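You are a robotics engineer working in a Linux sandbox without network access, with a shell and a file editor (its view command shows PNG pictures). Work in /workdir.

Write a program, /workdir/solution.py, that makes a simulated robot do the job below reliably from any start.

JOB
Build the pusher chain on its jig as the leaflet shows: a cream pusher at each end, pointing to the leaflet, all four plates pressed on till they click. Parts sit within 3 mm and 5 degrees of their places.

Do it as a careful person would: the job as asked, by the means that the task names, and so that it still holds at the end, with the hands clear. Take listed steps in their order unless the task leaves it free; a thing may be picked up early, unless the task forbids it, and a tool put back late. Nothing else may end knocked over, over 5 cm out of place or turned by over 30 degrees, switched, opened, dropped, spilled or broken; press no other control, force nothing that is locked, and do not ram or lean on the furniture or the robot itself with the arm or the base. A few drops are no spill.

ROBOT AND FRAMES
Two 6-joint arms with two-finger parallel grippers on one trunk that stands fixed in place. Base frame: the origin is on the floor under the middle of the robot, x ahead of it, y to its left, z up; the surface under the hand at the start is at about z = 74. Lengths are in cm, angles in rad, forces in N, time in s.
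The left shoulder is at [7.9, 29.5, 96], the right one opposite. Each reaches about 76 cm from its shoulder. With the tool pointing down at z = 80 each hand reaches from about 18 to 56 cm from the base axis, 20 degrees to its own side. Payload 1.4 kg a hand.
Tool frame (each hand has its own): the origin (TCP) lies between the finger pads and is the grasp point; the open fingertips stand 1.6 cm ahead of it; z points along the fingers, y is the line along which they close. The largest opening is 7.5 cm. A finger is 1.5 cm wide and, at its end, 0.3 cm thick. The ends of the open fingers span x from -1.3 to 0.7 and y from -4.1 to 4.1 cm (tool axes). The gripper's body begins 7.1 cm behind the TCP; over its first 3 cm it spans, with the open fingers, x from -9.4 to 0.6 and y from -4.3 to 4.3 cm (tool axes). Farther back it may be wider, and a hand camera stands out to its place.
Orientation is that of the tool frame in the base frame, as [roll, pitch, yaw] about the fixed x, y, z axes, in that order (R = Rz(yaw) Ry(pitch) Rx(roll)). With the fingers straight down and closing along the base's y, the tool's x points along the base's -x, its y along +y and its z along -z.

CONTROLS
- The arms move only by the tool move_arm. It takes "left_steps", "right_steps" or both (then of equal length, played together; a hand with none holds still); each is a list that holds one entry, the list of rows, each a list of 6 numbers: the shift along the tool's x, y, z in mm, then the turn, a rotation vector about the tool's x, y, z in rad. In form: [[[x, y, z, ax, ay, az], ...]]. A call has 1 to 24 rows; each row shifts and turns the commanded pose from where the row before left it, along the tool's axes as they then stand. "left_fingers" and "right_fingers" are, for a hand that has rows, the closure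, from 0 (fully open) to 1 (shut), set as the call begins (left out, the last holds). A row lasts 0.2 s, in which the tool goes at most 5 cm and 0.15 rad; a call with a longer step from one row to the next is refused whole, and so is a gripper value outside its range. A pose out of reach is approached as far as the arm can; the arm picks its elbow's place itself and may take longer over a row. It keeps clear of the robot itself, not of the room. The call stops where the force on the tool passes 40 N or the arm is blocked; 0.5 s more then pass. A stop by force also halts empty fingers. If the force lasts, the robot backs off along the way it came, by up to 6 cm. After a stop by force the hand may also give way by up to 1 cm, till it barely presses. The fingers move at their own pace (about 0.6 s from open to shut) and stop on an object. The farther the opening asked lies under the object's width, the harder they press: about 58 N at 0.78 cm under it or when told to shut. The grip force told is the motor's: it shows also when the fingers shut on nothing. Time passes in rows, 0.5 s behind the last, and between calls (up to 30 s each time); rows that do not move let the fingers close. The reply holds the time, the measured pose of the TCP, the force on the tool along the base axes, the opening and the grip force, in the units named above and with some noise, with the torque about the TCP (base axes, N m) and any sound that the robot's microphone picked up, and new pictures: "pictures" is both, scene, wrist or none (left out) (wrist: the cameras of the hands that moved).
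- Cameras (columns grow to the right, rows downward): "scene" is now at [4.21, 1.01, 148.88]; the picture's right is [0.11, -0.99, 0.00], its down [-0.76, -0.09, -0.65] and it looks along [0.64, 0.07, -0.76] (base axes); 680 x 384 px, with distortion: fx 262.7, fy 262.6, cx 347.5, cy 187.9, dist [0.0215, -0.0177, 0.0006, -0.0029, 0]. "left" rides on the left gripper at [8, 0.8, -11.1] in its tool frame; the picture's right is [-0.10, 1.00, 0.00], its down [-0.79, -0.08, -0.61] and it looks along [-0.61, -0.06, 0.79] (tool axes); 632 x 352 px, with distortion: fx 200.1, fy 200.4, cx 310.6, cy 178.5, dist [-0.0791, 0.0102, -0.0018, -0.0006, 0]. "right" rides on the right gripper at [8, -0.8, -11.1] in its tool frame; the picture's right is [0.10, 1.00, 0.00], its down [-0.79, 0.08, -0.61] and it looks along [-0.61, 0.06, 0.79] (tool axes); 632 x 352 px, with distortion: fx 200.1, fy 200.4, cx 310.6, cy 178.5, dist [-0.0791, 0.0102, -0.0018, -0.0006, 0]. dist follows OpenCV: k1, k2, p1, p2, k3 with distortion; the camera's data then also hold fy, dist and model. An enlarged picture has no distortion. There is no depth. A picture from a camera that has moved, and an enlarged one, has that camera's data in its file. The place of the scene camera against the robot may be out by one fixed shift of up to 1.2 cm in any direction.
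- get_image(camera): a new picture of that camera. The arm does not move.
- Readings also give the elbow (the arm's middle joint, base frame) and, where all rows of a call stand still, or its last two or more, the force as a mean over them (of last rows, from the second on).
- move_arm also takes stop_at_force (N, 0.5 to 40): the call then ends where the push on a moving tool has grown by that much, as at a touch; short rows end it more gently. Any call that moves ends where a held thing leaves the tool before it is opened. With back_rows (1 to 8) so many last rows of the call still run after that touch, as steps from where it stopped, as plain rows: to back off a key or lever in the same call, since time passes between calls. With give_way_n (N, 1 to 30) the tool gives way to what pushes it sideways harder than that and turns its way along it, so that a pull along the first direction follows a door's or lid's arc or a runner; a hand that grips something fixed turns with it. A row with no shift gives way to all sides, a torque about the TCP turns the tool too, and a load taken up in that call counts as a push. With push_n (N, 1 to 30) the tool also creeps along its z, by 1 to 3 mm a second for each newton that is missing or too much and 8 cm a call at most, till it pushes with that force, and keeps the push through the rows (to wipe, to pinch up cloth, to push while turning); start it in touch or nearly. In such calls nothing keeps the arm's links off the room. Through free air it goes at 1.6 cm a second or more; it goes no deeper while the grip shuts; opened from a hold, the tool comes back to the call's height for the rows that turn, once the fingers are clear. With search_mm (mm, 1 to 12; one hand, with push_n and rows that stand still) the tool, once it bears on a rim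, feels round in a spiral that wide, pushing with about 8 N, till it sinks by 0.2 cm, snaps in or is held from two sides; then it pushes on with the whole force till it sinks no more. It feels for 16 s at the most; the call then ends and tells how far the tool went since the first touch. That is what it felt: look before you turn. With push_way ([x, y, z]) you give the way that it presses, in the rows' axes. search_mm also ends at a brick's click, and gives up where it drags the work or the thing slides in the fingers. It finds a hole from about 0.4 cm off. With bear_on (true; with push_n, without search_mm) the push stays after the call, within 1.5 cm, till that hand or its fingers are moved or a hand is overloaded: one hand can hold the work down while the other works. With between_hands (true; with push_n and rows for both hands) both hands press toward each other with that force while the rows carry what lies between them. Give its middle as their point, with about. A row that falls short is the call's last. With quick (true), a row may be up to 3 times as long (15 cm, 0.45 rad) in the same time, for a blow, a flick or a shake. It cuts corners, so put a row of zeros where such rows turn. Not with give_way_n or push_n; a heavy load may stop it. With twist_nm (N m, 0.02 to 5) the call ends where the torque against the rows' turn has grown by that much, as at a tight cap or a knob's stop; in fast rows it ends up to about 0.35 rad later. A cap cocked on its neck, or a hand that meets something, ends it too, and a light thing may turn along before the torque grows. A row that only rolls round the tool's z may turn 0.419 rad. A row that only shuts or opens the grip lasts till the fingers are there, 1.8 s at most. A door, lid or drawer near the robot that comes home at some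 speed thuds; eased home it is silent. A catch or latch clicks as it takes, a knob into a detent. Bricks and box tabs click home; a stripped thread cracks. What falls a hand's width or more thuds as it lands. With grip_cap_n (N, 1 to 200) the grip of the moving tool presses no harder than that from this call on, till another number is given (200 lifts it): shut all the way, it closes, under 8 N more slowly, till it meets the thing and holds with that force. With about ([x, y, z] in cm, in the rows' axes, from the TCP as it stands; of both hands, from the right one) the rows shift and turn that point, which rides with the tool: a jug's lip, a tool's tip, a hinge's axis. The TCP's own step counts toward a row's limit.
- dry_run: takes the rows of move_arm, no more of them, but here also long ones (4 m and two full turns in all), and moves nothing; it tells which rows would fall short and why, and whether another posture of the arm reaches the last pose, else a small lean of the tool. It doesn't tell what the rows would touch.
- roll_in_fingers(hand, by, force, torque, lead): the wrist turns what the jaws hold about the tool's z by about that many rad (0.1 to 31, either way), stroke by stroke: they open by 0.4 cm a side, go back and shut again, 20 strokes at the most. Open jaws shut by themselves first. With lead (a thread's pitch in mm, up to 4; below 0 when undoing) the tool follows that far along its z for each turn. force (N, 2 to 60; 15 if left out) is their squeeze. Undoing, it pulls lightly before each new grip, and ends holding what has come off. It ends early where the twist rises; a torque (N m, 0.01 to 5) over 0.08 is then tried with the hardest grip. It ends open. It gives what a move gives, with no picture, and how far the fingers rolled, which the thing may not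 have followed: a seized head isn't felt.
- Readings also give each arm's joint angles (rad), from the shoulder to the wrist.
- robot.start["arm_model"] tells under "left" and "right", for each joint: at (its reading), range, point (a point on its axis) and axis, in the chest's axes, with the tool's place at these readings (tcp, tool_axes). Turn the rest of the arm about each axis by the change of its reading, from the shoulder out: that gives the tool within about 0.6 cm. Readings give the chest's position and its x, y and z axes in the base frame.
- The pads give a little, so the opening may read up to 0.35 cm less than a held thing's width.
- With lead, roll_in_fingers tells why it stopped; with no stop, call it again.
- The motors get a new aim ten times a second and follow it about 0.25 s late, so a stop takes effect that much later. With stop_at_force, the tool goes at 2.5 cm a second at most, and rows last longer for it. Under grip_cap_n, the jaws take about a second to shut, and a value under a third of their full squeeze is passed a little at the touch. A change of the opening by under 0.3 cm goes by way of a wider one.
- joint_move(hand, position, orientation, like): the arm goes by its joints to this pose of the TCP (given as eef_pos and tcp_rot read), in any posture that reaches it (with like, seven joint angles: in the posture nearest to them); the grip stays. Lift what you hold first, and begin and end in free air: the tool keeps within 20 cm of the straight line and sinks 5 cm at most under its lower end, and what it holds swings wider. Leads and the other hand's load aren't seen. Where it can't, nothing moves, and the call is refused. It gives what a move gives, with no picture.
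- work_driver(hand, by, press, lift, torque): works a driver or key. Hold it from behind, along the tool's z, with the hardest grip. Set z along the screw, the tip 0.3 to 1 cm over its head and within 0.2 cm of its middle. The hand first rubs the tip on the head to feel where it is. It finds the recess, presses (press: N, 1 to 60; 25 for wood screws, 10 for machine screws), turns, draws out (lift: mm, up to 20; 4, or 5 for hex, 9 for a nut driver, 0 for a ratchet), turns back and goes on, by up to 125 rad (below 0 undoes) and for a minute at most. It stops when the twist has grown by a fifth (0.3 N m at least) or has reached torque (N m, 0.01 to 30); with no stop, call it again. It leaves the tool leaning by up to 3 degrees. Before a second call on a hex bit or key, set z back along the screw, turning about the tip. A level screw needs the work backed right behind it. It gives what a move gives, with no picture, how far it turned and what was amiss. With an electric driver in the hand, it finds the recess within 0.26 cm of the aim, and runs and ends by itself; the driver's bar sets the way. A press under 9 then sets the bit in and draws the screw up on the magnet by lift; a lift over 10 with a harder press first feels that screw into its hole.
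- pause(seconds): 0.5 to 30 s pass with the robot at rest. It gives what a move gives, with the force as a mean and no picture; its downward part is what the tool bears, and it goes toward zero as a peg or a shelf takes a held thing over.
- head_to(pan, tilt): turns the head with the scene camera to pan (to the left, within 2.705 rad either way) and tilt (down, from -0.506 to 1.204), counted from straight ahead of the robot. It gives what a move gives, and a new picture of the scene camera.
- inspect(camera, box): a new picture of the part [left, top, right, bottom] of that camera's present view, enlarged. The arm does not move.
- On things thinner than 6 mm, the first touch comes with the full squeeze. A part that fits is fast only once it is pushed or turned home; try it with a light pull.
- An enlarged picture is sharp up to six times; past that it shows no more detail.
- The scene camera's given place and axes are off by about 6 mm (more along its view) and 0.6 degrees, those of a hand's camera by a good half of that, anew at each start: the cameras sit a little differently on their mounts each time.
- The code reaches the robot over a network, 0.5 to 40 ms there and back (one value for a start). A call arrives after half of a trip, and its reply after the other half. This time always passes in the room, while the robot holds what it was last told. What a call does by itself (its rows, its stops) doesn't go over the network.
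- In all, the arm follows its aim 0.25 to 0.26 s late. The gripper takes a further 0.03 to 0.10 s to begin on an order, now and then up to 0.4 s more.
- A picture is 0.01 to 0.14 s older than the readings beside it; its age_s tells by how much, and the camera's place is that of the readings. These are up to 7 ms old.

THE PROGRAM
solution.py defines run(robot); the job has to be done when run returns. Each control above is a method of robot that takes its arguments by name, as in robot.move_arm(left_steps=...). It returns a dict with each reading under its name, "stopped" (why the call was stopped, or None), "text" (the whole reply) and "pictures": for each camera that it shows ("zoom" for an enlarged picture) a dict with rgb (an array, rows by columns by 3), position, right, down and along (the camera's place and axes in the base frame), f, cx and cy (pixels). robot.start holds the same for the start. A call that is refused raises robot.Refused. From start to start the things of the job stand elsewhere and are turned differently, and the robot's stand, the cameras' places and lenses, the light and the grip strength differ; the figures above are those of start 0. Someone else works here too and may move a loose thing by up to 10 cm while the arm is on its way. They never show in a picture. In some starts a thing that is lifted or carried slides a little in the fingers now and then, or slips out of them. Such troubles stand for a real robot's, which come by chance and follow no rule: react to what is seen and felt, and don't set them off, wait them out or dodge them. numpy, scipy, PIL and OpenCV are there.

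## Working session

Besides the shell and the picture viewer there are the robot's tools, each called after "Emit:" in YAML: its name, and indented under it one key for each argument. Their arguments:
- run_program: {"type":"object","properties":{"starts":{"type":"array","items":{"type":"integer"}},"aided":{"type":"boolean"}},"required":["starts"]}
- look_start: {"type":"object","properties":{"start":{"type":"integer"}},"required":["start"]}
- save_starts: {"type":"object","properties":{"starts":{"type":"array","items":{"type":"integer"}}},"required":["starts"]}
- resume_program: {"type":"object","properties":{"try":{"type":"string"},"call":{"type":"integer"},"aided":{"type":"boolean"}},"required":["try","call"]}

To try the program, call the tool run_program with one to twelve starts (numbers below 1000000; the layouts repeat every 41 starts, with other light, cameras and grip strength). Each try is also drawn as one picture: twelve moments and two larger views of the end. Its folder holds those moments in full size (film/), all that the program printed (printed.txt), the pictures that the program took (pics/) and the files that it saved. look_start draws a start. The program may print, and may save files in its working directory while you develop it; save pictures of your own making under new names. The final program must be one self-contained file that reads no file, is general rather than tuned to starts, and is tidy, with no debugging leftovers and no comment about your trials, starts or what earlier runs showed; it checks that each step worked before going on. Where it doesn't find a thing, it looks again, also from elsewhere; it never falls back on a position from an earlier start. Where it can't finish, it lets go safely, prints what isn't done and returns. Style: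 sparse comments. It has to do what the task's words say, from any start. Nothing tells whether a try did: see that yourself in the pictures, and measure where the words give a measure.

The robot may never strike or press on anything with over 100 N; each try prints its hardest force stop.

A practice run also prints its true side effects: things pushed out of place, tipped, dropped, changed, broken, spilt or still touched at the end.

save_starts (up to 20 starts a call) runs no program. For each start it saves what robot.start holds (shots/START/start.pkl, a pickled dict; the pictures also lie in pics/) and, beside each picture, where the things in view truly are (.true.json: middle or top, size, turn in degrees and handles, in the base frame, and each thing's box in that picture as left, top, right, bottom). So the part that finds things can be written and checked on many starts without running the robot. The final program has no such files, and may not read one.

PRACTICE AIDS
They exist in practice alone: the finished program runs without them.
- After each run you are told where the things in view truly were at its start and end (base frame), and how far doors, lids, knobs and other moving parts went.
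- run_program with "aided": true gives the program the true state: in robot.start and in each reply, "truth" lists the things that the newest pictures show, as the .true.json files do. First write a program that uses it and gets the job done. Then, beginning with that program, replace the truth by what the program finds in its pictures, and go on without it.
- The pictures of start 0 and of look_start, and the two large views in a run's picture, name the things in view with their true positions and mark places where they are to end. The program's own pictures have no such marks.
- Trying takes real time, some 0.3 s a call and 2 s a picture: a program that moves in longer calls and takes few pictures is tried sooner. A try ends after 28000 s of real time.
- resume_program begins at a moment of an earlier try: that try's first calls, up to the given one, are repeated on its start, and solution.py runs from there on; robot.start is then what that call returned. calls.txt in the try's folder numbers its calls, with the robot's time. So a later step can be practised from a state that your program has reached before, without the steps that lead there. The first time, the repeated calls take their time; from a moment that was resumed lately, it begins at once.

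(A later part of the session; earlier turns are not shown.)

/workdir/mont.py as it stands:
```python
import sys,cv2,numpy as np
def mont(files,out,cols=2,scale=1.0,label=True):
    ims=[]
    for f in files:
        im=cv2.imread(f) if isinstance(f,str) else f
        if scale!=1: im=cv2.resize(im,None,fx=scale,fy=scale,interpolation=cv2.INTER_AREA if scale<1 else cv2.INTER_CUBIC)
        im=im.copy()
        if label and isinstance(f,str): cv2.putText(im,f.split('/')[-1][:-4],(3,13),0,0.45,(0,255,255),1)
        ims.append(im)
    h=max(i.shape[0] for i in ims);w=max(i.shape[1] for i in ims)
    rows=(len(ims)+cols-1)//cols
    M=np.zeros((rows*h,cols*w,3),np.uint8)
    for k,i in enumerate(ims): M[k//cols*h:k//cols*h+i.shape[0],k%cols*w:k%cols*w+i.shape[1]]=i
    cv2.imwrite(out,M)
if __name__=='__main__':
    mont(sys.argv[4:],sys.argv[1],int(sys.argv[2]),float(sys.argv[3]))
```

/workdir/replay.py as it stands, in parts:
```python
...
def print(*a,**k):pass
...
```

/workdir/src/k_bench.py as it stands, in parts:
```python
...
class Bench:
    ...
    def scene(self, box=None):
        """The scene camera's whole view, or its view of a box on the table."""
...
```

```bash
cd /workdir && cat src/m_work.py src/n_job.py
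```

```text
# ---------------------------------------------------------------- picking and placing

class Grip:
    """A part in a hand; H is its pose in the tool's frame."""

    def __init__(self, move):
        self.arm, self.part, self.width, self.H = move.arm, move.part, move.grasp.width, inv(move.grasp.G)
        self.part.X = move.start @ self.H
        skew = (2.0 if self.part.kind == PLAIN else 1.4) * DEG
        self.slack = np.array([0.25, 0.05, 0.2, skew, 5 * DEG, 6 * DEG if self.width < 1 else skew])
        self.asked, self.arm.snaps = max(self.width - 1.2, 0), 0

    @property
    def X(self):
        return self.arm.T @ self.H

    @property
    def holds(self):
        return self.width - 0.5 < self.arm.gap < self.width + 0.3

    def tool_for(self, X):
        return X @ inv(self.H)

    @twice
    def check(self):
        self.measure(self.arm.look(apply(self.X, MIDDLE[self.part.kind]), 7))

    def measure(self, view):
        """Finds how the part sits in the fingers, where it may have slid."""
        arm, part, X = self.arm, self.part, self.X
        if not self.holds:
            raise Setback(f"the {part.kind} is no longer between the fingers")

        def worth(found):
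            jump = twist_between(self.H, inv(arm.T) @ found.X, np.zeros(3)) / self.slack
            edge_on = part.kind in (PLAIN, PUSHER) and unit(view.X[:3, 3] - found.X[:3, 3]) @ found.X[:3, 2] < 0.1
            return found.score - 0.005 * jump @ jump - edge_on

        found, R = Fit(X), np.kron(np.eye(2), arm.T[:3, :3])
        for slack in (self.slack, self.slack * (2.8, 1.5, 2.8, 1.5, 2.8, 1.5)):
            if worth(found) < 0.7:
                again = best_fit(3, 0.7, part.shape, X, [view], R * slack ** 2 @ R.T, pivot=arm.T[:3, 3], rounds=3, worth=worth)
                found = again if worth(again) > worth(found) + 0.02 else found
        log(f"in hand {found.score:.2f} share {found.share:.2f} gap {arm.gap} d {twist_between(self.H, inv(arm.T) @ found.X, np.zeros(3)) * [10, 10, 10, 57, 57, 57]}", view, [(part.shape, found.X)])  #DBG
        if found.score < 0.5:
            raise Setback(f"the {part.kind} does not sit in the fingers as it should")
        self.H = inv(arm.T) @ found.X

    def make_sure_of_room(self, X, terrain):
        if terrain.depth(self.tool_for(X), BULK, 0.5) > 0:
            raise Setback(f"the hand has no room with the {self.part.kind} as it is held")

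    def carry(self, X, terrain):
        self.make_sure_of_room(X, terrain)
        self.arm.travel(self.tool_for(X), terrain, apply(self.H, surface_points(self.part.kind)))

    def lower(self, X):
        self.arm.glide(self.tool_for(raised(X, 0.5)), 0.5)
        self.arm.servo(0.15, 0.2)
        self.arm.glide(self.tool_for(raised(X, -0.3)), 0.3, 1)

    def let_go(self, X):
        arm = self.arm
        arm.fingers(self.width + SLACK)
        arm.grip, self.part.X, self.part.cov = None, X, spread(0.25, 0.2, 3, 3)
        arm.glide(shifted(self.tool_for(X), backward(arm.goal) * 3.5), 0.7, 1)


def approach(bench, move, seats):
    """Brings a hand over a part, and plans anew from what the hand's camera sees of it and its neighbours."""
    wanted, seen = move.goal, []
    while move.cost < np.inf:
        bench.focus = move.part
        bench.park(but=move.arm)
        move.arm.travel(shifted(move.start, backward(move.start) * 4.5), bench.terrain(), opening=move.grasp.span + SLACK)
        if move.part in seen:
            return move
        seen.append(move.part)
        bench.confirm(move.arm, move.part)
        bench.check_neighbours(move.arm, move.part)
        move = best_move(bench, wanted, seats)
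    bench.focus = wanted
    raise Setback(f"no hand can get at one {wanted.kind}")


def pick(bench, move):
    arm, part, back = move.arm, move.part, backward(move.start)
    arm.servo(0.15, 0.4)
    arm.glide(shifted(move.start, back * 1.8))
    arm.servo(0.1, 0.3)
    bench.confirm(arm, part)
    T = move.start
    arm.glide(shifted(T, back * 0.7), 0.5)
    arm.servo(0.08, 0.2)
    touches = bench.terrain(part).depth(T, finger_points(move.grasp.span + SLACK), -0.1) > -0.05
    arm.glide(raised(T, -0.1 if touches else 0), 0.4)
    arm.servo(0.08, 0.08, tries=5)
    miss = arm.T[:3, 3] - T[:3, 3]
    most = 0.6 if part.failures > 1 else 0.28 if part.kind == PLAIN else 0.45
    if miss[2] > most or abs(miss @ T[:3, 1]) > max(most, 0.35) or np.linalg.norm(miss[:2]) > 0.7:
        log(f"blocked {miss * 10}")  #DBG
        raise Setback(f"the fingers do not get round the {part.kind}")
    arm.grip = grip = Grip(move)
    arm.fingers(grip.asked)
    log(f"shut gap {arm.gap} for {grip.width} touches {touches} miss {twist_between(T, arm.T) * [10, 10, 10, 57, 57, 57]} F {arm.force}")  #DBG
    if not grip.holds:
        arm.fingers(move.grasp.span + SLACK)
        arm.grip = None
        raise Setback(f"the fingers have missed the {part.kind}")
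    arm.glide(shifted(T, back * 2.5), 0.6, 1)
    grip.check()
    return grip


def set_down(bench, grip, X):
    grip.carry(raised(X, 2.0), bench.terrain(grip.part))
    grip.arm.servo(0.2, 0.4)
    grip.check()
    grip.make_sure_of_room(X, bench.terrain(grip.part))
    grip.lower(X)
    grip.let_go(X)


def site_shape(bench):
    shape = Shape(0.15)
    shape.add(FIXTURE, np.eye(4))
    for part in bench.parts:
        if part.seat:
            shape.add(part.shape, part.seat.pose(), thin=3)
    return shape


def sight_jig(bench, view, jig, seat, slack, part, X):
    """The jig's pose as this arm sees it near the seat, with the part at X in the way."""
    pivot, shape = apply(jig, (seat.x, 0, FLOOR + 1)), site_shape(bench)
    others = [(part.shape, X), *things(p for p in bench.loose() if p is not part)]
    found = best_fit(3, 0.65, shape, jig, [view], slack, others, pivot)
    log(f"jig {found.score:.2f} n {found.count} d {twist_between(jig, found.X, pivot) * [10, 10, 10, 57, 57, 57]}", view, [(shape, found.X)], others)  #DBG
    if found.score < 0.35:
        raise Setback("the hand's camera does not make out the jig")
    return found.X


@twice
def sight_both(bench, grip, seat, jig, slack):
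    view = grip.arm.look(apply(jig, (seat.x, 0, seat.entry)), 10)
    grip.measure(view)
    return sight_jig(bench, view, jig, seat, slack, grip.part, grip.X)


def line_up(bench, grip, seat, turn, jig):
    """Holds the part just over its seat, and returns the jig's pose as the arm sees it there."""
    arm = grip.arm
    for height, slack in ((2.2, spread(0.25, 0.25, 0.3, 0.4)), (0.6, spread(0.08, 0.08, 0.15, 0.2))):
        arm.glide(grip.tool_for(jig @ seat.pose(seat.entry + height, turn)), 0.6)
        arm.servo(0.15, 0.2)
        jig = sight_both(bench, grip, seat, jig, slack)
        grip.make_sure_of_room(bench.jig @ seat.pose(seat.release, turn), bench.terrain(grip.part))
    arm.glide(grip.tool_for(jig @ seat.pose(seat.entry + 0.17, turn)), 0.3)
    for _ in range(3):
        arm.servo(0.15, 0.12)
        arm.trim(grip.H[:3, 3], 0.016 if seat.kind == PIN else 0.028)
        if arm.caught or grip.X[2, 3] - TABLE < seat.entry + 0.5:
            break
    return jig


def slide_down(grip, seat, turn, jig, retry):
    """Works an inner link past the shoulders of its pins, bearing on them lightly, and tells whether it is down."""
    def lower(z, wiggle=False):
        nudge = RNG.uniform(-1, 1, 6) * (0.1, 0.1, 0, 0, 0, 0.02) * wiggle
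        grip.arm.glide(grip.tool_for(moved(jig @ seat.pose(z, turn), nudge)), 0.35)
        state(grip, jig, seat, turn, f"down {z - seat.z:.2f}")  #DBG
        return seat.misfit(jig, grip.X)

    for depth in np.r_[np.arange(-0.3, 0.4, 0.2), np.arange(0.5, 1.45, 0.1)]:
        aside, proud = lower(FLOOR + SHOULDER - depth, depth > (0 if retry else 0.55))
        if aside > 0.35 or proud < 1.4:
            break
        grip.arm.trim(grip.H[:3, 3], 0.025, 5)
    if aside > 0.35 or proud > 1.65:
        return False
    if lower(seat.z - 0.1)[1] > 0.3:
        lower(seat.z - 0.6)
    return lower(seat.z - 0.1)[1] < 0.8


def insert(bench, grip, seat, X):
    """Lets the part go into its seat; returns the jig's pose as the arm sees it."""
    arm, jig, turn = grip.arm, bench.jig, 0 if (inv(bench.jig) @ X)[0, 0] > 0 else np.pi
    grip.carry(jig @ seat.pose(seat.entry + 2.2, turn), bench.terrain(grip.part))
    for retry in range(4):
        jig = line_up(bench, grip, seat, turn, jig)
        state(grip, jig, seat, turn, "over")  #DBG
        if slide_down(grip, seat, turn, jig, retry) if seat.kind == INNER else arm.caught or seat.misfit(jig, grip.X)[0] < 0.1:
            grip.let_go(jig @ seat.pose(seat.release, turn))
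            return jig
    raise Setback(f"the {seat.kind} does not go into its place")


@twice
def examine(bench, arm, part, seat, jig):
    """Finds a part that has been let go at its seat; returns how well it matches, and the jig's pose as the arm sees it."""
    view = arm.look(apply(jig, (seat.x, 0, seat.entry)), 9)
    jig = sight_jig(bench, view, jig, seat, spread(0.1, 0.1, 0.15, 0.2), part, part.X)
    others, slack = [(site_shape(bench), raised(jig, -0.15))], spread(0.15, 0.2, {PIN: 4, INNER: 0.7}.get(part.kind, 2), 2)
    found = best_fit(3, 0.75, part.shape, part.X, [view], slack, others, part.middle, rounds=3)
    D = inv(jig @ seat.pose()) @ found.X  #DBG
    log(f"examine {found.score:.2f} {D[:3, 3] * 10} rot {rotvec(D[:3, :3] @ rz(0 if D[0, 0] > 0 else np.pi)) / DEG}", view, [(part.shape, found.X)], others)  #DBG
    if found.score < 0.35:
        raise Setback(f"the {part.kind} is not where it was let go")
    part.X = found.X
    return found.score, jig


def pressing_pose(bench, arm, part, seat):
    """The shut fingertips' pose on top of a plate, in the jig's frame."""
    top, terrain = BAR_TOP if part.kind == PUSHER else PLATE, bench.terrain(part)
    ways = list(itertools.product(np.arange(4) * 90 * DEG, PITCHES))
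    local = seat.pose(seat.release) @ np.array([hold((0, 0, top), closing, pitch, top) for closing, pitch in ways])
    poses = bench.jig @ local
    cost = reach_cost(arm, poses) + [(pitch / 0.5) ** 2 for _, pitch in ways]
    cost[(terrain.depth(poses, BULK, 1.0) > -0.7) | (terrain.depth(poses, finger_points(0.0), 0.2) > -0.1)] = np.inf
    if cost.min() == np.inf:
        raise Setback(f"the fingertips cannot get at the {part.kind}")
    log(f"press {np.array(ways[np.argmin(cost)]) / DEG}")  #DBG
    return local[np.argmin(cost)]


def press(bench, arm, part, seat, jig):
    """Presses a plate with the shut fingertips, ever harder, until it has clicked."""
    local = pressing_pose(bench, arm, part, seat)
    arm.travel(raised(jig @ local, 2.5), bench.terrain(), opening=0)
    arm.servo(0.2, 0.3)
    score, jig = examine(bench, arm, part, seat, jig)
    if score > 0.7 and not seat.takes(jig, part.X):
        return
    T = jig @ local
    arm.glide(raised(T, 0.4), 0.5)
    arm.servo(0.08, 0.15)
    arm.glide(raised(T, -0.4), 0.3, 1)
    lead = arm.lead
    for force in range(4, 25, 4):
        if T[2, 3] - arm.T[2, 3] > 0.6 + 0.02 * force:
            break
        arm.bear_down(4)
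        log(f"   force {force} off {jig[:3, :3].T @ (arm.T[:3, 3] - T[:3, 3]) * 10} F {arm.force} snaps {arm.snaps}")  #DBG
        if arm.snaps and force >= 8:
            break
    arm.lead = lead
    arm.glide(raised(T, 0.5), 0.3)
    arm.glide(raised(T, 3.5), 1.0, 1)
    if not arm.snaps:
        raise Setback(f"the {part.kind} has not clicked")


def seat_part(bench, arm, part, seat, X):
    """Puts a part in its seat, unless it lies there already, and makes sure that it is home."""
    home, arm.snaps = False, 0
    try:
        jig = insert(bench, arm.grip, seat, X) if arm.grip else bench.jig
        if part.kind in (PIN, INNER):
            jig = examine(bench, arm, part, seat, jig)[1]
            home = seat.takes(jig, part.X)
        elif not arm.snaps:
            press(bench, arm, part, seat, jig)
    finally:
        if home or (arm.snaps and part.kind in (PLAIN, PUSHER)):
            part.seat, part.X = seat, bench.jig @ seat.pose()
        else:
            log("NOT SEATED")  #DBG
    part.failures += not part.seat


# ---------------------------------------------------------------- the job

MOST_STEPS, MOST_SETBACKS, MOST_SEARCHES = 70, 14, 2


def open_seats(bench, stage):
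    return [seat for seat in stage if not any(p.seat is seat for p in bench.parts)]


def choose(bench, seats):
    """The next move and the seats that it leads to. Whatever lies on or behind the jig goes first."""
    kind = seats[0].kind
    strays = [p for p in bench.loose() if astray(bench, p)]
    if len(strays) == 1 and strays[0].kind == kind:
        options = [(strays, seats)]
    else:
        options = [([p for p in strays if p.failures < 4], ())]
    for parts, goal in options + [([p for p in bench.loose() if p.kind == kind], seats)]:
        move = min((best_move(bench, p, goal) for p in parts), key=lambda m: m.cost, default=None)
        if move and move.cost < np.inf:
            return move, goal
    for part in bench.loose():
        arm = part.kind == kind and not part.checked and bench.hover(part.middle)
        if arm:
            bench.confirm(arm, part)
            bench.check_neighbours(arm, part)
            return choose(bench, seats)
    if bench.lacks(kind) and bench.searches < MOST_SEARCHES:
        bench.search(kind)
        if not bench.lacks(kind):
            return choose(bench, seats)
    raise Setback(f"no {kind} is to be found within reach")


def step(bench, seats):
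    move = approach(bench, *choose(bench, seats))
    part = move.part
    log(f"== {part.kind} {part.X[:2, 3]} {move.arm.side} w{move.grasp.width}/{move.grasp.span} pitch {np.arccos(min(1, -move.start[2, 2])) / DEG:.0f} to {move.seat.x if move.seat else move.X[:3, 3]} cost {move.cost:.1f}")  #DBG
    for seat in seats:
        if seat.kind == part.kind and seat.takes(bench.jig, part.X) and part.failures < 2:
            return seat_part(bench, move.arm, part, seat, part.X)
    grip = pick(bench, move)
    if move.seat:
        seat_part(bench, move.arm, part, move.seat, move.X)
    else:
        set_down(bench, grip, move.X)


def free_hands(bench):
    """Puts back whatever a hand still holds, and lifts the hands off the work."""
    for arm in bench.arms:
        grip, arm.grip = arm.grip, None
        if grip:
            if arm.gap > grip.asked + 0.15 and not grip.part.seat:
                with contextlib.suppress(Setback):
                    grip.carry(raised(grip.part.X, 2.0), bench.terrain(grip.part))
                    grip.lower(grip.part.X)
            arm.fingers(max(arm.gap + 0.3, grip.width) + SLACK)
        if not arm.parked:
            with contextlib.suppress(Setback):
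                arm.glide(raised(arm.goal, 4), 0.8)


def build(bench):
    setbacks, surveyed = 0, None
    for _ in range(MOST_STEPS):
        stage = next((s for s in STAGES if open_seats(bench, s)), None)
        if stage is None or setbacks > MOST_SETBACKS:
            return
        bench.focus = None
        try:
            if surveyed is not stage:
                free_hands(bench)
                bench.prepare()
                bench.survey()
                surveyed = stage
            step(bench, open_seats(bench, stage))
        except Setback as setback:
            print("Setback:", setback)
            setbacks, surveyed = setbacks + 1, None
            if bench.focus:
                bench.mishaps.append(copy.copy(bench.focus))


def run(robot):
    bench = Bench(robot)
    try:
        build(bench)
    finally:
        for _ in range(3):
            with contextlib.suppress(Setback):
                free_hands(bench)
                bench.park()
    missing = [f"{seat.kind} {stage.index(seat) + 1}" for stage in STAGES for seat in open_seats(bench, stage)]
    print("Not done: " + ", ".join(missing) if missing else "The chain is built, and all four plates have clicked.")
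```

```bash
cd /workdir && cp -r src bak/src_c7 && cat e11.py e11a.py keys.py dev.py ed.py | head -150
```

```text
MOST_SETBACKS,MOST_STEPS=22,90
DROP=dict(kinds={},rng=None,bench=None,n=0,fails=0)
def maybe_drop(grip,phase,path=None):
    kind=grip.part.kind
    if getattr(grip,'fate',None) is None:
        grip.fate='no'
        if DROP['kinds'].get(kind,0)>0 and not getattr(grip,'tipped',False) and not (DROP.get('last')==kind and DROP['rng'].random()<.5):
            grip.fate=DROP['rng'].choice(['carry','h1','h2'],p=[.35,.5,.15])
    if grip.fate!=phase:return
    a=grip.arm;DROP['kinds'][kind]-=1;DROP['last']=kind;DROP['n']+=1
    if path is not None:
        k=int(DROP['rng'].uniform(.35,.95)*len(path));a.lead=a.drag*DEAD_BAND
        try:a.follow(path[:max(k-2,1)]);a.follow(path[max(k-2,1):k+1],0,grip.width+.5)
        except Setback:pass
        a.goal=a.T
    else:
        try:a.fingers(grip.width+.5)
        except Setback:pass
    X=grip.X
    a.fingers(grip.asked)
    log(f'DROP {DROP["n"]} {kind} {phase} at {X[:3,3]}');DROP['note']=kind
    raise Setback('the held thing left the tool')
_carry=Grip.carry
def carry(self,X,terrain):
    if getattr(self,'fate',None) in (None,'carry') and self.arm.grip is self:
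        maybe_drop(self,'carry',self.arm.route(self.tool_for(X),terrain,apply(self.H,surface_points(self.part.kind))))
    _carry(self,X,terrain)
Grip.carry=carry
_sight=sight_both
def sight_both(bench,grip,seat,jig,slack):
    out=_sight(bench,grip,seat,jig,slack);maybe_drop(grip,'h1' if slack[0,0]>.03 else 'h2');return out
_survey=Bench.survey
def survey(self):
    _survey(self)
    if DROP.get('note'):
        r=self.robot.get_image(camera='scene');kind=DROP.pop('note')
        log('TRUTH '+' '.join(f"{t['centre']} tilt {t.get('tilt')} yaw {t.get('yaw')};" for t in r.get('truth',[]) if t['name']==kind))
        x,y=self.jig[:2,3];v=self.scene((x-20,x+9,y-22,y+18));log('after drop',v,things(p for p in self.loose() if p.kind==kind))
        pickle.dump(dict(truth=r.get('truth'),kind=kind,jig=self.jig,rise=self.rise,tiles=[(t.pic,b) for t,b in TILES[-1]],
            seated=[(p.kind,p.seat.x) for p in self.parts if p.seat],parts=[(p.kind,p.X) for p in self.parts],heights=self.ground.heights.astype(np.float16),table=self.table.heights>0),open(f'drop{DROP["n"]}.pkl','wb'))
Bench.survey=survey
TILES=[];_rec=recognise
def recognise(tiles,*a,**k):
    TILES[:]=[tiles];return _rec(tiles,*a,**k)
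_vinit=View.__init__
def vinit(self,picture,X=None):
    _vinit(self,picture,X);self.pic=picture
View.__init__=vinit
_run2=run
def run(robot):
    s=min(KEYS,key=lambda s:np.abs(np.subtract(KEYS[s],robot.start['left_eef_pos'])).sum())
    DROP['rng']=np.random.default_rng(s+SEED);DROP['kinds']=dict(PLAN[s]);_run2(robot)
SEED=0
PLAN={0:{PIN:6},1:{PIN:5,PUSHER:2},4:{PIN:5},2:{INNER:5},3:{INNER:5},5:{INNER:5},7:{INNER:5},8:{PLAIN:4,PUSHER:2},10:{PLAIN:4,PUSHER:2},15:{PLAIN:4},16:{PUSHER:4},17:{PUSHER:4}}
KEYS={0: [32.7, 22.5, 100.1], 1: [31.0, 24.5, 96.9], 2: [31.4, 34.6, 99.4], 3: [30.5, 24.7, 97.0], 4: [29.6, 15.2, 97.0], 5: [26.1, 29.3, 96.9], 6: [31.7, 23.5, 97.0], 7: [30.2, 14.2, 99.2], 8: [31.4, 24.0, 96.9], 9: [30.9, 31.6, 101.9], 10: [33.9, 29.4, 97.0], 11: [28.7, 26.8, 96.9], 12: [29.4, 26.5, 102.1], 13: [29.3, 26.6, 97.0], 14: [34.2, 19.6, 97.0], 15: [30.5, 13.3, 97.0], 16: [33.3, 27.7, 100.6], 17: [27.8, 28.2, 96.9], 18: [30.8, 13.1, 97.0], 19: [29.9, 14.6, 97.0]}
import pickle,glob,time,sys,os
for f in sorted(glob.glob('/workdir/src/*.py')):
    exec(compile(open(f).read(),f,'exec'))
from mont import mont
np.set_printoptions(precision=3,suppress=True,linewidth=200)
STARTS=[0,1,2,4,5,6,7,10,11,13,15,16,17,18]
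def data(s): return pickle.load(open(glob.glob(f'/workdir/runs/00[78]_start{s}/log.pkl')[0],'rb'))
def draw(view,items,k=1,im=None,others=()):
    if im is None: im=cv2.resize(view.rgb[:,:,::-1],None,fx=k,fy=k,interpolation=cv2.INTER_CUBIC)
    for shape,X,*col in items:
        rows=shape.visible(apply(inv(X),view.X[:3,3]));P=apply(X,rows[:,:3]);P=P[view.shows(P,others)]
        for u in view.project(P): cv2.circle(im,tuple(np.rint(((u+.5)*k-.5)*8).astype(int)),6,col[0] if col else (0,0,255),-1,cv2.LINE_AA,3)
    return im
def crop(im,view,c,half,k=1,size=300):
    u=(view.project(c)[0]+.5)*k-.5;h=half*view.scale(c)*k
    return cv2.warpAffine(im,np.array([[size/2/h,0,size/2-u[0]*size/2/h],[0,size/2/h,size/2-u[1]*size/2/h]]),(size,size),flags=cv2.INTER_LINEAR)
def text(im,s,y=14): cv2.putText(im,s,(3,y),0,.45,(0,0,0),3);cv2.putText(im,s,(3,y),0,.45,(0,255,255),1);return im
MOUNT={s:mount(s) for s in SIDES}
def toolpose(e):
    r=e['r'];s=e['side'];return pose(r[s+'_eef_pos'],Rotation.from_euler('xyz',r[s+'_tcp_rot']).as_matrix())
def qof(e): return np.delete(np.array(e['r'][e['side']+'_joint angles']),2)
def handview(e,key='pic'):
    V=View(e[key]);gap=round(e['r'][e['side']+'_finger_gap'],1);V.blockers=[(gripper(gap),inv(MOUNT[e['side']]))];return V
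def truepose(t):
    off={'pin link':[0,0,1.4],'inner link':[0,0,.9],'plain plate':[0,0,.15],'pusher plate':[0,2.8,.65]}[t['name']];R=rz(t['yaw']*DEG)
    return pose(np.array(t['centre'])-R@off,R)
JIGS=pickle.load(open('/workdir/jigs.pkl','rb'))
def sub(f,a,b,n=1):
    s=open('/workdir/src/'+f).read();assert a in s,(f,a);open('/workdir/src/'+f,'w').write(s.replace(a,b) if n==0 else s.replace(a,b,n))
def between(f,a,b,new):
    s=open('/workdir/src/'+f).read();i=s.index(a);j=s.index(b,i) if b else len(s);open('/workdir/src/'+f,'w').write(s[:i]+new+s[j:])
```

```bash
cd /workdir && ls runs/021_start10 | grep -v jpg | head -30; grep -nE 'DROP' runs/021_start10/log.txt; awk '/DROP/{c++} c>=4' runs/021_start10/log.txt | grep -vE 'servo|trim' | cut -c1-220 | head -80
```

```text
calls.txt
drop1.pkl
drop2.pkl
drop3.pkl
drop4.pkl
film
film.png
log.txt
pics
printed.txt
solution.py
321:DROP 1 plain plate carry at [50.47  7.14 79.52]
385:DROP 2 plain plate carry at [41.21 23.06 76.47]
407:DROP 3 plain plate h1 at [51.98  3.32 80.27]
477:DROP 4 plain plate h1 at [51.82  3.27 80.31]
DROP 4 plain plate h1 at [51.82  3.27 80.31]
NOT SEATED
Setback: the held thing left the tool
   pusher plate [0.93 0.92] next 0.42
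   plain plate [0.85 0.62] next 0.57

  part pusher plate [41.88 12.79 74.72] tilt 7 score 0.93
  part pusher plate [37.23 -4.06 75.56] tilt 24 score 0.92
  part plain plate [52.    3.31 77.29] tilt 2 score 0.62
TRUTH [52.5, 3.2, 77.5] tilt 180 yaw 89.0; [52.5, 10.3, 77.5] tilt 0 yaw -90.0;
[131] after drop
[132] locate plain plate [0.92] ends 0.96 face 1.00 share 1.00 tilt 2.7 z 77.53 d [-1.35  1.14  2.42 -0.49 -0.52  0.02]
== plain plate [51.86  3.42] left w1.8/1.8 pitch 23 to 3.6 cost 5.6
[133] locate plain plate [0.91] ends 0.94 face 0.93 share 1.00 tilt 1.8 z 77.48 d [-0.55 -0.37 -0.47 -0.14  0.86 -0.11]
shut gap 1.65 for 1.8 touches False miss [ 0.08  0.4  -0.75 -0.12  0.12 -0.08] F [-1.09  0.1   0.94]
[134] in hand 0.94 share 0.61 gap 1.65 d [ 0.11  0.09 -0.81  0.36  0.79 -0.21]
[135] in hand 0.94 share 0.61 gap 1.65 d [-0.05  0.03  0.11  0.3  -0.12  0.18]
[136] jig 0.55 n 214 d [-0.47  0.39  1.41  0.02 -0.77 -0.07]
[137] in hand 0.95 share 0.61 gap 1.65 d [ 0.09  0.06 -0.06  0.13 -0.13  0.03]
[138] jig 0.57 n 204 d [-0.62  0.63 -0.41  0.02 -0.06  0.01]
  over: at [0.21 0.17 5.03] rot [-0.21  0.25 -0.  ] F [-4.5  0.4 -0.7] gap 1.65
press [180.  15.]
[139] jig 0.73 n 181 d [ 0.74  0.32 -0.57  0.02 -0.06  0.18]
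[140] examine 0.98 [0.2  0.59 3.18] rot [-0.2   0.83 -0.29]
   force 4 off [-0.37  1.48 -1.11] F [0.22 0.23 5.66] snaps 0
   force 8 off [-0.78  1.07 -2.47] F [ 1.53 -0.38  9.68] snaps 0
   force 12 off [-1.38  0.64 -3.23] F [-3.09  1.16 13.18] snaps 0
   force 16 off [-1.72  0.08 -4.37] F [-1.91  1.08 17.29] snaps 0
   force 20 off [-2.96 -1.99 -6.74] F [-0.16  0.4  21.35] snaps 0
   force 24 off [-3.56 -2.54 -7.79] F [-1.61  0.79 25.14] snaps 0
NOT SEATED
Setback: the plain plate has not clicked
   pusher plate [0.93 0.92] next 0.47
   plain plate [0.85] next 0.58

  part pusher plate [41.88 12.79 74.72] tilt 7 score 0.93
  part pusher plate [37.24 -4.07 75.55] tilt 24 score 0.92
   plain plate [0.85] next 0.58

   plain plate [0.85] next 0.52

   plain plate [0.85] next 0.04

   plain plate [0.85] next 0.43

   plain plate [0.85] next 0.41

   plain plate [0.85] next 0

   plain plate [0.85] next 0

   plain plate [0.85] next 0.35

   plain plate [0.85] next 0.48

   plain plate [0.85] next 0.42

   plain plate [0.85] next 0

   plain plate [0.85] next 0

   plain plate [0.85] next 0.39

   plain plate [0.85] next 0

   plain plate [0.85] next 0

   plain plate [0.85] next 0

   plain plate [0.85] next 0

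   plain plate [0.85] next 0

   plain plate [0.85] next 0

   plain plate [0.85] next 0

   plain plate [0.85] next 0

   plain plate [0.85] next 0
```

```bash
cd /workdir && sed -n 315,480p runs/021_start10/log.txt | grep -vE 'servo|trim|^$' | cut -c1-200; cat runs/021_start10/printed.txt | tail -30 | cut -c1-300
```

```text
[90] locate plain plate [0.93] ends 0.85 face 0.70 share 1.00 tilt 0.7 z 74.14 d [-0.22 -0.12  0.26 -0.02  0.3  -0.02]
shut gap 1.65 for 1.8 touches True miss [ 1.54 -1.6   2.13 -0.61 -0.11  0.18] F [-0.41  1.39  3.31]
[91] in hand 0.90 share 0.64 gap 1.65 d [-0.84  0.06  2.66  0.08 -0.6   0.28]
DROP 1 plain plate carry at [50.47  7.14 79.52]
NOT SEATED
Setback: the held thing left the tool
   pusher plate [0.93 0.92] next 0.47
   plain plate [0.98 0.85] next 0.52
  part pusher plate [41.88 12.79 74.72] tilt 7 score 0.93
  part pusher plate [37.24 -4.07 75.55] tilt 24 score 0.92
  part plain plate [47.31 12.84 74.74] tilt 54 score 0.98
  part plain plate [48.01  2.04 75.89] tilt 15 score 0.85
TRUTH [47.8, 12.7, 74.8] tilt 52 yaw -90.0; [49.1, 1.8, 75.4] tilt 0 yaw -102.0;
[92] after drop
[93] locate plain plate [0.9  0.89] ends 0.89 face 0.88 share 1.00 tilt 0.2 z 75.30 d [  3.74   0.61  -5.91 -15.05   3.09  -9.84]
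== plain plate [48.38  2.1 ] left w1.8/1.8 pitch 8 to -3.6 cost 1.0
[94] locate plain plate [0.91] ends 0.91 face 0.58 share 1.00 tilt 0.9 z 75.36 d [-0.3  -0.57  0.61 -0.29  0.71 -0.1 ]
shut gap 1.61 for 1.8 touches False miss [ 1.61 -1.46  2.08 -0.87 -0.59 -0.14] F [ 1.43 -0.22  5.46]
[95] in hand 0.90 share 0.66 gap 1.61 d [-0.37 -0.06  3.04 -0.47 -0.47  0.24]
[96] in hand 0.91 share 0.66 gap 1.61 d [-0.03 -0.01 -0.03  0.06  0.18 -0.05]
[97] jig 0.66 n 218 d [-0.14  0.12  2.41  0.22  0.62 -0.18]
[98] in hand 0.92 share 0.66 gap 1.61 d [-0.17  0.04  0.5   0.22 -0.42 -0.09]
[99] jig 0.61 n 228 d [ 0.1  -0.57 -0.    0.03  0.17  0.06]
  over: at [-0.16 -0.09  7.36] rot [-0.09 -0.07  0.07] F [-3.9  1.  -0.6] gap 1.61
press [180.    7.5]
[100] jig 0.75 n 155 d [-0.2   0.4  -0.4  -0.02  0.07 -0.02]
[101] examine 0.98 [-0.44 -0.15  1.78] rot [ 0.06 -0.06  0.18]
   HEARD snap
   force 4 off [-0.36 -0.22 -3.29] F [0.86 0.2  6.89] snaps 1
   force 8 off [-1.   -0.44 -3.82] F [-1.59  0.94  9.79] snaps 1
[102] locate plain plate [0.96 0.53] ends 0.94 face 0.98 share 1.00 tilt 56.6 z 74.56 d [-2.78  2.11 -1.79 -0.25 -2.49 -0.43]
[103] locate pusher plate [0.75] ends 0.75 face 1.00 share 0.93 tilt 8.4 z 74.59 d [-2.01  2.02 -1.31 -0.85  1.45 -0.69]
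== plain plate [47.04 13.05] left w5.4/5.4 pitch 42 to [41.96 24.64 74.  ] cost 3.7
[104] locate plain plate [0.9] ends 0.97 face 0.22 share 1.00 tilt 51.1 z 74.52 d [ 0.02  0.32 -0.35  0.31  5.42  0.28]
blocked [1.14 0.33 3.2 ]
Setback: the fingers do not get round the plain plate
   pusher plate [0.93 0.92] next 0.42
   plain plate [0.85 0.88] next 0.58
  part pusher plate [41.88 12.79 74.72] tilt 7 score 0.93
  part pusher plate [37.23 -4.07 75.56] tilt 24 score 0.92
  part plain plate [47.32 12.84 74.73] tilt 54 score 0.88
[105] locate plain plate [0.99 0.98] ends 0.98 face 1.00 share 1.00 tilt 53.5 z 74.76 d [-1.94  1.44  0.29  0.5   0.61  0.82]
[106] locate pusher plate [0.83] ends 0.83 face 1.00 share 0.92 tilt 7.7 z 74.75 d [-1.09  1.38  0.36 -0.59  0.79 -0.27]
== plain plate [47.12 12.99] left w5.4/5.4 pitch 31 to [40.2  24.85 74.  ] cost 4.9
[107] locate plain plate [0.99] ends 0.99 face 1.00 share 1.00 tilt 53.7 z 74.68 d [ 0.02  0.24 -0.79 -0.74 -0.18 -0.93]
shut gap 5.11 for 5.4 touches False miss [ 0.25 -0.07 -0.36  0.07  0.12 -0.32] F [-1.02 -0.03  1.54]
[108] in hand 0.87 share 0.87 gap 5.11 d [ 0.86  0.13  0.28  0.57 -4.36 -0.36]
DROP 2 plain plate carry at [41.21 23.06 76.47]
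Setback: the held thing left the tool
   pusher plate [0.93 0.92] next 0.45
   plain plate [0.85 0.99] next 0.58
  part pusher plate [41.88 12.79 74.72] tilt 7 score 0.93
  part pusher plate [37.24 -4.07 75.56] tilt 24 score 0.92
  part plain plate [44.46 22.34 74.08] tilt 2 score 0.99
TRUTH [45.0, 22.1, 74.2] tilt 180 yaw -69.0; [52.5, 10.3, 77.5] tilt 0 yaw -90.0;
[109] after drop
[110] locate plain plate [0.96] ends 0.90 face 0.90 share 1.00 tilt 1.7 z 74.06 d [-0.51  0.85 -0.27  2.23  0.04  1.33]
== plain plate [44.41 22.42] left w1.8/1.8 pitch 16 to 3.6 cost 1.6
[111] locate plain plate [0.92] ends 0.86 face 0.72 share 1.00 tilt 1.5 z 74.02 d [-0.48 -0.02 -0.38 -0.05  0.26 -0.03]
shut gap 1.65 for 1.8 touches True miss [-1.15 -0.51  0.95  0.13  0.35 -0.07] F [-1.23 -0.28  5.65]
[112] in hand 0.88 share 0.54 gap 1.65 d [0.12 0.16 1.15 0.34 0.23 0.32]
[113] in hand 0.87 share 0.53 gap 1.65 d [-0.04 -0.05  0.02 -0.05  0.13  0.12]
[114] jig 0.63 n 197 d [-0.02  1.17 -0.56  0.13  0.47  0.08]
DROP 3 plain plate h1 at [51.98  3.32 80.27]
NOT SEATED
Setback: the held thing left the tool
   pusher plate [0.93 0.92] next 0.44
   plain plate [0.85 0.8 ] next 0.59
  part pusher plate [41.87 12.79 74.73] tilt 7 score 0.93
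  part pusher plate [37.24 -4.07 75.56] tilt 24 score 0.92
  part plain plate [51.76  3.29 77.86] tilt 36 score 0.80
TRUTH [52.5, 3.2, 77.6] tilt 180 yaw 90.0; [52.5, 10.3, 77.5] tilt 0 yaw -90.0;
[115] after drop
[116] locate plain plate [0.54 0.57] ends 0.35 face 1.00 share 0.75 tilt 36.9 z 77.52 d [ 1.79  2.05 -3.43 -2.35 -0.8  -1.37]
[117] locate plain plate [0.47 0.52] ends 0.06 face 0.02 share 0.90 tilt 33.2 z 77.29 d [-14.4    1.13  -5.74   1.86   3.11   1.61]
Setback: one plain plate is not where it was seen
   pusher plate [0.93 0.92] next 0.47
   plain plate [0.85 0.7 ] next 0.58
  part pusher plate [41.88 12.79 74.73] tilt 7 score 0.93
  part pusher plate [37.23 -4.07 75.56] tilt 24 score 0.92
  part plain plate [51.78  3.25 77.83] tilt 35 score 0.70
[118] locate plain plate [0.59 0.56] ends 0.33 face 1.00 share 0.74 tilt 35.9 z 77.43 d [ 2.92  2.92 -3.94 -1.99 -0.38 -1.1 ]
[119] locate plain plate [0.58 0.57] ends 0.33 face 1.00 share 0.76 tilt 35.9 z 77.42 d [ 3.05  2.88 -4.1  -1.91 -0.39 -1.04]
Setback: one plain plate is not where it was seen
   pusher plate [0.93 0.92] next 0.45
   plain plate [0.85 0.64] next 0.54
  part pusher plate [41.88 12.79 74.73] tilt 7 score 0.93
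  part pusher plate [37.24 -4.07 75.56] tilt 24 score 0.92
  part plain plate [51.76  3.29 77.86] tilt 36 score 0.64
[120] locate plain plate [0.78 0.78] ends 1.00 face 0.92 share 0.42 tilt 39.4 z 77.31 d [-1.53  0.78 -5.47 -1.13 -3.16 -0.78]
== plain plate [51.61  3.37] left w1.8/1.8 pitch 45 to 3.6 cost 3.7
[121] locate plain plate [0.86] ends 0.64 face 1.00 share 0.49 tilt 40.9 z 76.16 d [ 14.67   1.28 -11.54  -0.77  -1.55   0.03]
   HEARD snap
shut gap 1.89 for 1.8 touches True miss [-4.91  2.09  2.45  1.84  0.87 -0.49] F [-10.6   -2.11  12.1 ]
[122] in hand 0.41 share 0.87 gap 1.89 d [ 2.96  0.2  -4.85 -1.22 -3.96  0.57]
   AGAIN check
[123] in hand 0.39 share 0.85 gap 1.89 d [ 2.72  0.2  -4.74 -1.12 -3.17  0.64]
Setback: the plain plate does not sit in the fingers as it should
   pusher plate [0.93 0.92] next 0.47
   plain plate [0.85 0.67] next 0.57
  part pusher plate [41.88 12.79 74.72] tilt 7 score 0.93
  part pusher plate [37.23 -4.06 75.56] tilt 24 score 0.92
  part plain plate [53.9   3.38 75.87] tilt 17 score 0.67
[124] locate plain plate [0.78 0.83] ends 0.77 face 1.00 share 0.31 tilt 12.2 z 75.66 d [-9.52  5.86 -2.17  0.85  4.7  -0.42]
Setback: no plain plate is to be found within reach
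   pusher plate [0.93 0.92] next 0.44
   plain plate [0.85 0.67] next 0.58
  part pusher plate [41.88 12.79 74.72] tilt 7 score 0.93
  part pusher plate [37.23 -4.07 75.56] tilt 24 score 0.92
  part plain plate [53.9   3.39 75.86] tilt 17 score 0.67
[125] locate plain plate [0.85 0.59] ends 0.77 face 1.00 share 0.92 tilt 11.8 z 77.31 d [-7.8  -4.34 14.42  2.51  5.02  0.7 ]
[126] locate plain plate [0.91] ends 0.84 face 0.90 share 0.94 tilt 10.8 z 77.82 d [-6.82  4.68  5.1   0.97  0.79  2.07]
== plain plate [52.44  3.42] left w1.8/1.8 pitch 33 to 3.6 cost 4.5
[127] locate plain plate [0.92] ends 0.91 face 1.00 share 1.00 tilt 9.9 z 77.66 d [ 0.2   0.28 -1.57 -0.06  0.96  0.15]
shut gap 1.65 for 1.8 touches False miss [ 0.2   0.49 -1.28 -0.21  0.09  0.17] F [ 1.96 -0.53 -0.35]
[128] in hand 0.93 share 0.57 gap 1.65 d [ 1.14 -0.08 -1.14 -0.52 -0.01 -0.16]
[129] in hand 0.98 share 0.57 gap 1.65 d [ 0.16 -0.05 -0.12 -0.08 -0.15  0.01]
[130] jig 0.54 n 209 d [-0.05  0.88  2.5   0.07  0.42  0.02]
DROP 4 plain plate h1 at [51.82  3.27 80.31]
NOT SEATED
Setback: the held thing left the tool
   pusher plate [0.93 0.92] next 0.42
```

```bash
cd /workdir && grep -h TRUTH runs/021_start{8,15,16,17}/log.txt; python - <<'E'
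import json,glob
for f in sorted(glob.glob('shots/*/pics/*scene.true.json'),key=lambda s:int(s.split('/')[1])):
    d=json.load(open(f))
    d=d if isinstance(d,list) else d.get('things',d)
    print(f.split('/')[1],[(t['name'][:5],t.get('tilt')) for t in d if 'plate' in t['name']])
E
```

```text
TRUTH [39.4, 17.4, 74.8] tilt 0 yaw 85.0; [31.8, -13.7, 74.2] tilt 0 yaw 101.0;
TRUTH [52.5, 3.2, 77.6] tilt 0 yaw 90.0; [52.5, 10.4, 77.5] tilt 0 yaw 89.0;
TRUTH [31.6, 4.9, 74.7] tilt 0 yaw -27.0; [55.4, 17.5, 78.1] tilt 2 yaw -91.0;
TRUTH [52.5, 0.4, 77.6] tilt 0 yaw 90.0; [45.2, -16.7, 74.5] tilt 9 yaw -140.0;
TRUTH [54.2, 0.5, 75.6] tilt 16 yaw 92.0; [45.3, -13.2, 75.1] tilt 11 yaw 175.0;
TRUTH [54.2, 0.5, 75.6] tilt 16 yaw 92.0; [48.7, -8.6, 75.7] tilt 17 yaw 123.0;
TRUTH [54.2, 0.5, 75.6] tilt 16 yaw 92.0; [52.7, -6.8, 77.8] tilt 8 yaw -85.0;
TRUTH [50.4, 17.5, 78.1] tilt 2 yaw -90.0; [27.6, 1.5, 75.2] tilt 24 yaw 9.0;
TRUTH [45.4, 17.5, 78.1] tilt 2 yaw -90.0; [29.5, -2.2, 75.8] tilt 24 yaw -92.0;
0 [('pushe', 0), ('plain', 0), ('plain', 7), ('pushe', 4)]
1 [('pushe', 0), ('plain', 45), ('plain', 0), ('pushe', 21)]
2 [('pushe', 9), ('plain', 0), ('plain', 0), ('pushe', 0)]
3 [('pushe', 14), ('plain', 0), ('plain', 1), ('pushe', 13)]
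4 [('pushe', 19), ('plain', 0), ('plain', 16), ('pushe', 20)]
5 [('pushe', 1), ('plain', 0), ('plain', 12), ('pushe', 14)]
6 [('pushe', 0), ('plain', 0), ('plain', 14), ('pushe', 10)]
7 [('pushe', 9), ('plain', 0), ('plain', 0), ('pushe', 6)]
8 [('pushe', 0), ('plain', 0), ('plain', 0), ('pushe', 17)]
9 [('pushe', 13), ('plain', 0), ('plain', 9), ('pushe', 0)]
10 [('pushe', 7), ('plain', 52), ('plain', 10), ('pushe', 25)]
11 [('pushe', 0), ('plain', 20), ('plain', 30), ('pushe', 5)]
12 [('pushe', 20), ('plain', 5), ('plain', 0), ('pushe', 0)]
13 [('pushe', 1), ('plain', 0), ('plain', 19), ('pushe', 0)]
14 [('pushe', 0), ('plain', 0), ('plain', 25), ('pushe', 0)]
15 [('pushe', 10), ('plain', 7), ('plain', 9), ('pushe', 18)]
16 [('pushe', 3), ('plain', 39), ('plain', 25), ('pushe', 24)]
17 [('pushe', 0), ('plain', 44), ('plain', 8), ('pushe', 24)]
18 [('pushe', 0), ('plain', 0), ('plain', 3), ('pushe', 0)]
19 [('pushe', 0), ('plain', 0), ('plain', 0), ('pushe', 0)]
```

```bash
cd /workdir && cat runs/0{17,18,19,21}_start*/log.txt | grep HEARD | sort | uniq -c; cat runs/0{17,18,19,21}_start*/log.txt | grep -o 'snaps [0-9]' | sort | uniq -c; for d in runs/0{18,19,21}_start*; do echo -n "$(grep -c 'HEARD snap' $d/log.txt) "; done; echo; awk '/DROP/{c++} c>=1' runs/021_start15/log.txt | grep -vE 'servo|trim|^$|part pusher|pusher plate \[0.*next' | cut -c1-180 | head -120
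```

```text
    169    HEARD snap
     39 snaps 0
    331 snaps 1
4 4 4 4 4 4 4 4 4 0 4 4 4 4 4 4 4 4 4 4 4 4 1 4 4 4 2 0 4 4 4 0 4 4 4 4 
DROP 1 plain plate h1 at [51.68  0.43 80.24]
NOT SEATED
Setback: the held thing left the tool
   plain plate [0.98 0.77] next 0.53
  part plain plate [ 44.41 -16.73  74.39] tilt 9 score 0.98
  part plain plate [51.76  0.48 77.74] tilt 36 score 0.77
TRUTH [52.5, 0.4, 77.6] tilt 0 yaw 90.0; [45.2, -16.7, 74.5] tilt 9 yaw -140.0;
[95] after drop
[96] locate plain plate [0.78 0.78] ends 0.27 face 1.00 share 0.54 tilt 37.0 z 76.50 d [  7.63   0.7  -12.42   5.39  -0.52   3.37]
== plain plate [52.52  0.55] left w1.8/1.8 pitch 42 to -3.6 cost 8.7
[97] locate plain plate [0.8] ends 0.33 face 0.94 share 0.48 tilt 30.2 z 76.87 d [-5.27 -2.16  3.71 -4.69  6.19 -3.2 ]
shut gap 0.61 for 1.8 touches False miss [ 3.99  0.82  4.93 -0.01 -0.94  0.23] F [ 0.7  -0.28 -0.63]
Setback: the fingers have missed the plain plate
   plain plate [0.98 0.58] next 0.53
  part plain plate [ 44.47 -16.74  74.29] tilt 8 score 0.98
  part plain plate [48.33 -4.77 75.49] tilt 16 score 0.58
[98] locate plain plate [0.61] ends 0.31 face 0.08 share 1.00 tilt 24.9 z 75.40 d [  7.43   3.8   -0.94  -0.04 -40.76   0.62]
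[99] locate plain plate [0.61] ends 0.32 face 0.08 share 1.00 tilt 24.6 z 75.42 d [  7.31   3.8   -0.78  -0.65 -40.4    0.49]
Setback: one plain plate is not where it was seen
   plain plate [0.98] next 0.56
  part plain plate [ 44.46 -16.74  74.29] tilt 9 score 0.98
[100] locate plain plate [0.99] ends 0.99 face 1.00 share 1.00 tilt 8.7 z 74.44 d [-1.45  0.47  1.5  -0.36  0.11 -0.35]
== plain plate [ 44.32 -16.7 ] right w1.8/1.8 pitch 15 to 3.6 cost 0.5
[101] locate plain plate [0.93] ends 0.96 face 0.75 share 1.00 tilt 8.4 z 74.36 d [ 0.91  0.6  -0.8  -0.32 -0.24  0.17]
shut gap 1.66 for 1.8 touches True miss [ 0.54 -0.06 -0.13 -0.29 -0.4   0.09] F [-1.71 -0.61  3.55]
[102] in hand 0.91 share 0.67 gap 1.66 d [0.36 0.04 0.91 0.08 0.47 0.13]
DROP 2 plain plate carry at [ 44.83 -12.18  77.93]
NOT SEATED
Setback: the held thing left the tool
   plain plate [0.91] next 0.52
  part plain plate [ 44.58 -13.28  74.92] tilt 8 score 0.91
TRUTH [54.2, 0.5, 75.6] tilt 16 yaw 92.0; [45.3, -13.2, 75.1] tilt 11 yaw 175.0;
[103] after drop
[104] locate plain plate [0.9  0.59] ends 0.92 face 0.75 share 1.00 tilt 9.7 z 75.04 d [-1.47  0.28  1.19  6.23 -0.23  0.43]
[105] locate pusher plate [0.86] ends 0.79 face 0.88 share 0.88 tilt 17.7 z 74.83 d [-0.29  0.01  0.57  1.85 -0.02  0.51]
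== plain plate [ 44.43 -13.26] right w1.8/1.8 pitch 9 to 3.6 cost 0.5
[106] locate plain plate [0.92] ends 0.94 face 0.85 share 1.00 tilt 9.3 z 75.18 d [-0.69  0.08  1.42  0.62  0.88  0.07]
shut gap 1.66 for 1.8 touches False miss [0.81 0.77 1.25 0.19 0.07 0.12] F [-3.7  -1.49  0.67]
[107] in hand 0.88 share 0.66 gap 1.66 d [ 0.36 -0.04  1.34 -0.36 -0.03 -0.03]
DROP 3 plain plate carry at [49.2  -7.9  79.29]
NOT SEATED
Setback: the held thing left the tool
   plain plate [0.84] next 0.52
  part plain plate [48.01 -8.63 75.5 ] tilt 16 score 0.84
TRUTH [54.2, 0.5, 75.6] tilt 16 yaw 92.0; [48.7, -8.6, 75.7] tilt 17 yaw 123.0;
[108] after drop
[109] locate plain plate [0.92 0.29] ends 0.95 face 0.62 share 1.00 tilt 16.0 z 75.50 d [-2.21 -0.77  0.02  0.32  0.36  0.1 ]
[110] locate pusher plate [0.8] ends 0.87 face 1.00 share 0.39 tilt 21.1 z 74.69 d [-1.21 -0.44  0.13  0.74 -6.69  0.02]
== plain plate [47.79 -8.71] right w1.8/1.8 pitch 20 to 3.6 cost 1.7
[111] locate plain plate [0.91] ends 0.91 face 1.00 share 1.00 tilt 15.7 z 75.58 d [-0.44  0.24  0.79 -0.17  0.22  0.11]
shut gap 1.66 for 1.8 touches False miss [-3.75 -1.62 -0.37 -0.73  1.23  0.08] F [-2.92 -1.41  4.09]
[112] in hand 0.82 share 0.78 gap 1.63 d [0.03 0.47 0.32 2.07 1.75 1.06]
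[113] in hand 0.76 share 0.79 gap 1.63 d [-0.12  0.19  0.3   0.3   0.   -0.83]
[114] jig 0.47 n 435 d [ 0.68  0.67  1.49  0.43 -0.23  0.06]
[115] in hand 0.85 share 0.79 gap 1.63 d [ 0.03  0.07 -0.05  0.41  0.04 -0.11]
[116] jig 0.49 n 466 d [ 0.33  0.59 -0.11  0.06  0.05 -0.13]
  over: at [-0.21  0.02  7.91] rot [ 0.15 -0.04  0.1 ] F [5.2 1.3 0.8] gap 1.63
press [ 90. -15.]
[117] jig 0.28 n 459 d [-1.64 -0.41 -0.19 -0.14 -0.07  0.44]
   AGAIN examine
[118] jig 0.29 n 466 d [-1.16 -0.44  1.9  -0.29 -0.05  0.65]
NOT SEATED
Setback: the hand's camera does not make out the jig
   plain plate [0.68] next 0.53
  part plain plate [52.   -6.86 77.58] tilt 13 score 0.68
[119] locate plain plate [0.96 0.72] ends 0.94 face 1.00 share 1.00 tilt 6.9 z 77.99 d [-4.08 -0.66  4.09 -4.7  13.15 -4.64]
[120] locate pusher plate [0.81] ends 0.78 face 1.00 share 0.93 tilt 17.3 z 74.82 d [-2.21 -0.64  1.11  1.58  0.3   0.38]
== plain plate [51.59 -6.92] right w1.8/1.8 pitch 1 to 3.6 cost 1.8
[121] locate plain plate [0.9] ends 0.93 face 0.53 share 1.00 tilt 6.6 z 78.01 d [ 1.18  0.66  0.17  0.35  0.37 -0.23]
shut gap 1.66 for 1.8 touches False miss [1.23 0.03 1.98 0.   0.   0.03] F [ 2.39  0.94 -0.24]
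[122] in hand 0.91 share 0.67 gap 1.66 d [ 0.27  0.1   0.69  0.44  0.37 -0.52]
[123] in hand 0.91 share 0.66 gap 1.66 d [ 0.02  0.07 -0.    0.07  0.04  0.05]
[124] jig 0.58 n 252 d [-0.2  -0.87  1.31 -0.13 -0.42  0.06]
[125] in hand 0.92 share 0.67 gap 1.66 d [-0.21  0.06  0.49  0.24 -0.31  0.13]
[126] jig 0.58 n 267 d [-0.62 -0.12 -0.46  0.07 -0.01 -0.08]
  over: at [-0.26  0.27  8.05] rot [ 0.32 -0.14  0.02] F [1.9 0.9 0.3] gap 1.66
press [ 90. -15.]
[127] jig 0.30 n 481 d [ 0.63  1.39  1.9  -0.14 -0.01  0.32]
   AGAIN examine
[128] jig 0.30 n 480 d [ 0.67  1.33  1.82 -0.15 -0.    0.32]
NOT SEATED
Setback: the hand's camera does not make out the jig
   plain plate [0.74] next 0.52
  part plain plate [51.84 -6.87 77.75] tilt 11 score 0.74
[129] locate plain plate [0.95] ends 0.98 face 0.73 share 1.00 tilt 5.8 z 78.03 d [-2.47 -0.46  2.77  4.7  -0.21  2.22]
[130] locate pusher plate [0.79] ends 0.75 face 1.00 share 0.84 tilt 16.7 z 74.58 d [-2.26 -1.07 -1.26  1.48  1.06  0.3 ]
== plain plate [51.59 -6.92] right w1.8/1.8 pitch 9 to 3.6 cost 3.0
[131] locate plain plate [0.97] ends 0.96 face 0.83 share 1.00 tilt 6.5 z 78.12 d [ 0.32  0.57  0.99 -0.65 -0.07 -0.04]
shut gap 1.63 for 1.8 touches False miss [ 1.16  0.75  3.17 -0.26 -0.04  0.14] F [-2.23 -0.73  0.04]
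[132] in hand 0.94 share 0.63 gap 1.63 d [-0.91  0.07  3.4   0.12  0.2   0.13]
[133] in hand 0.91 share 0.63 gap 1.63 d [-0.16 -0.06  0.76 -0.33 -0.87  0.04]
[134] jig 0.63 n 248 d [ 0.18 -1.04  3.3  -0.09  0.79 -0.02]
DROP 4 plain plate h1 at [51.56 -6.83 80.15]
NOT SEATED
Setback: the held thing left the tool
   plain plate [] next 0.52
TRUTH [54.2, 0.5, 75.6] tilt 16 yaw 92.0; [52.7, -6.8, 77.8] tilt 8 yaw -85.0;
[135] after drop
   plain plate [] next 0.31
   plain plate [] next 0.21
   plain plate [0.68] next 0
   plain plate [0.68] next 0.38
   plain plate [0.68] next 0
   plain plate [0.68] next 0
   plain plate [0.68] next 0.33
   plain plate [0.68] next 0
   plain plate [0.68] next 0.47
   plain plate [0.68] next 0.44
   plain plate [0.68] next 0
   plain plate [0.68] next 0
   plain plate [0.68] next 0.51
   plain plate [0.68] next 0.41
   plain plate [0.68] next 0
   plain plate [0.68] next 0
   plain plate [0.68] next 0
   plain plate [0.68] next 0
   plain plate [0.68] next 0
   plain plate [0.68] next 0
   plain plate [0.68] next 0
   plain plate [0.68] next 0
```

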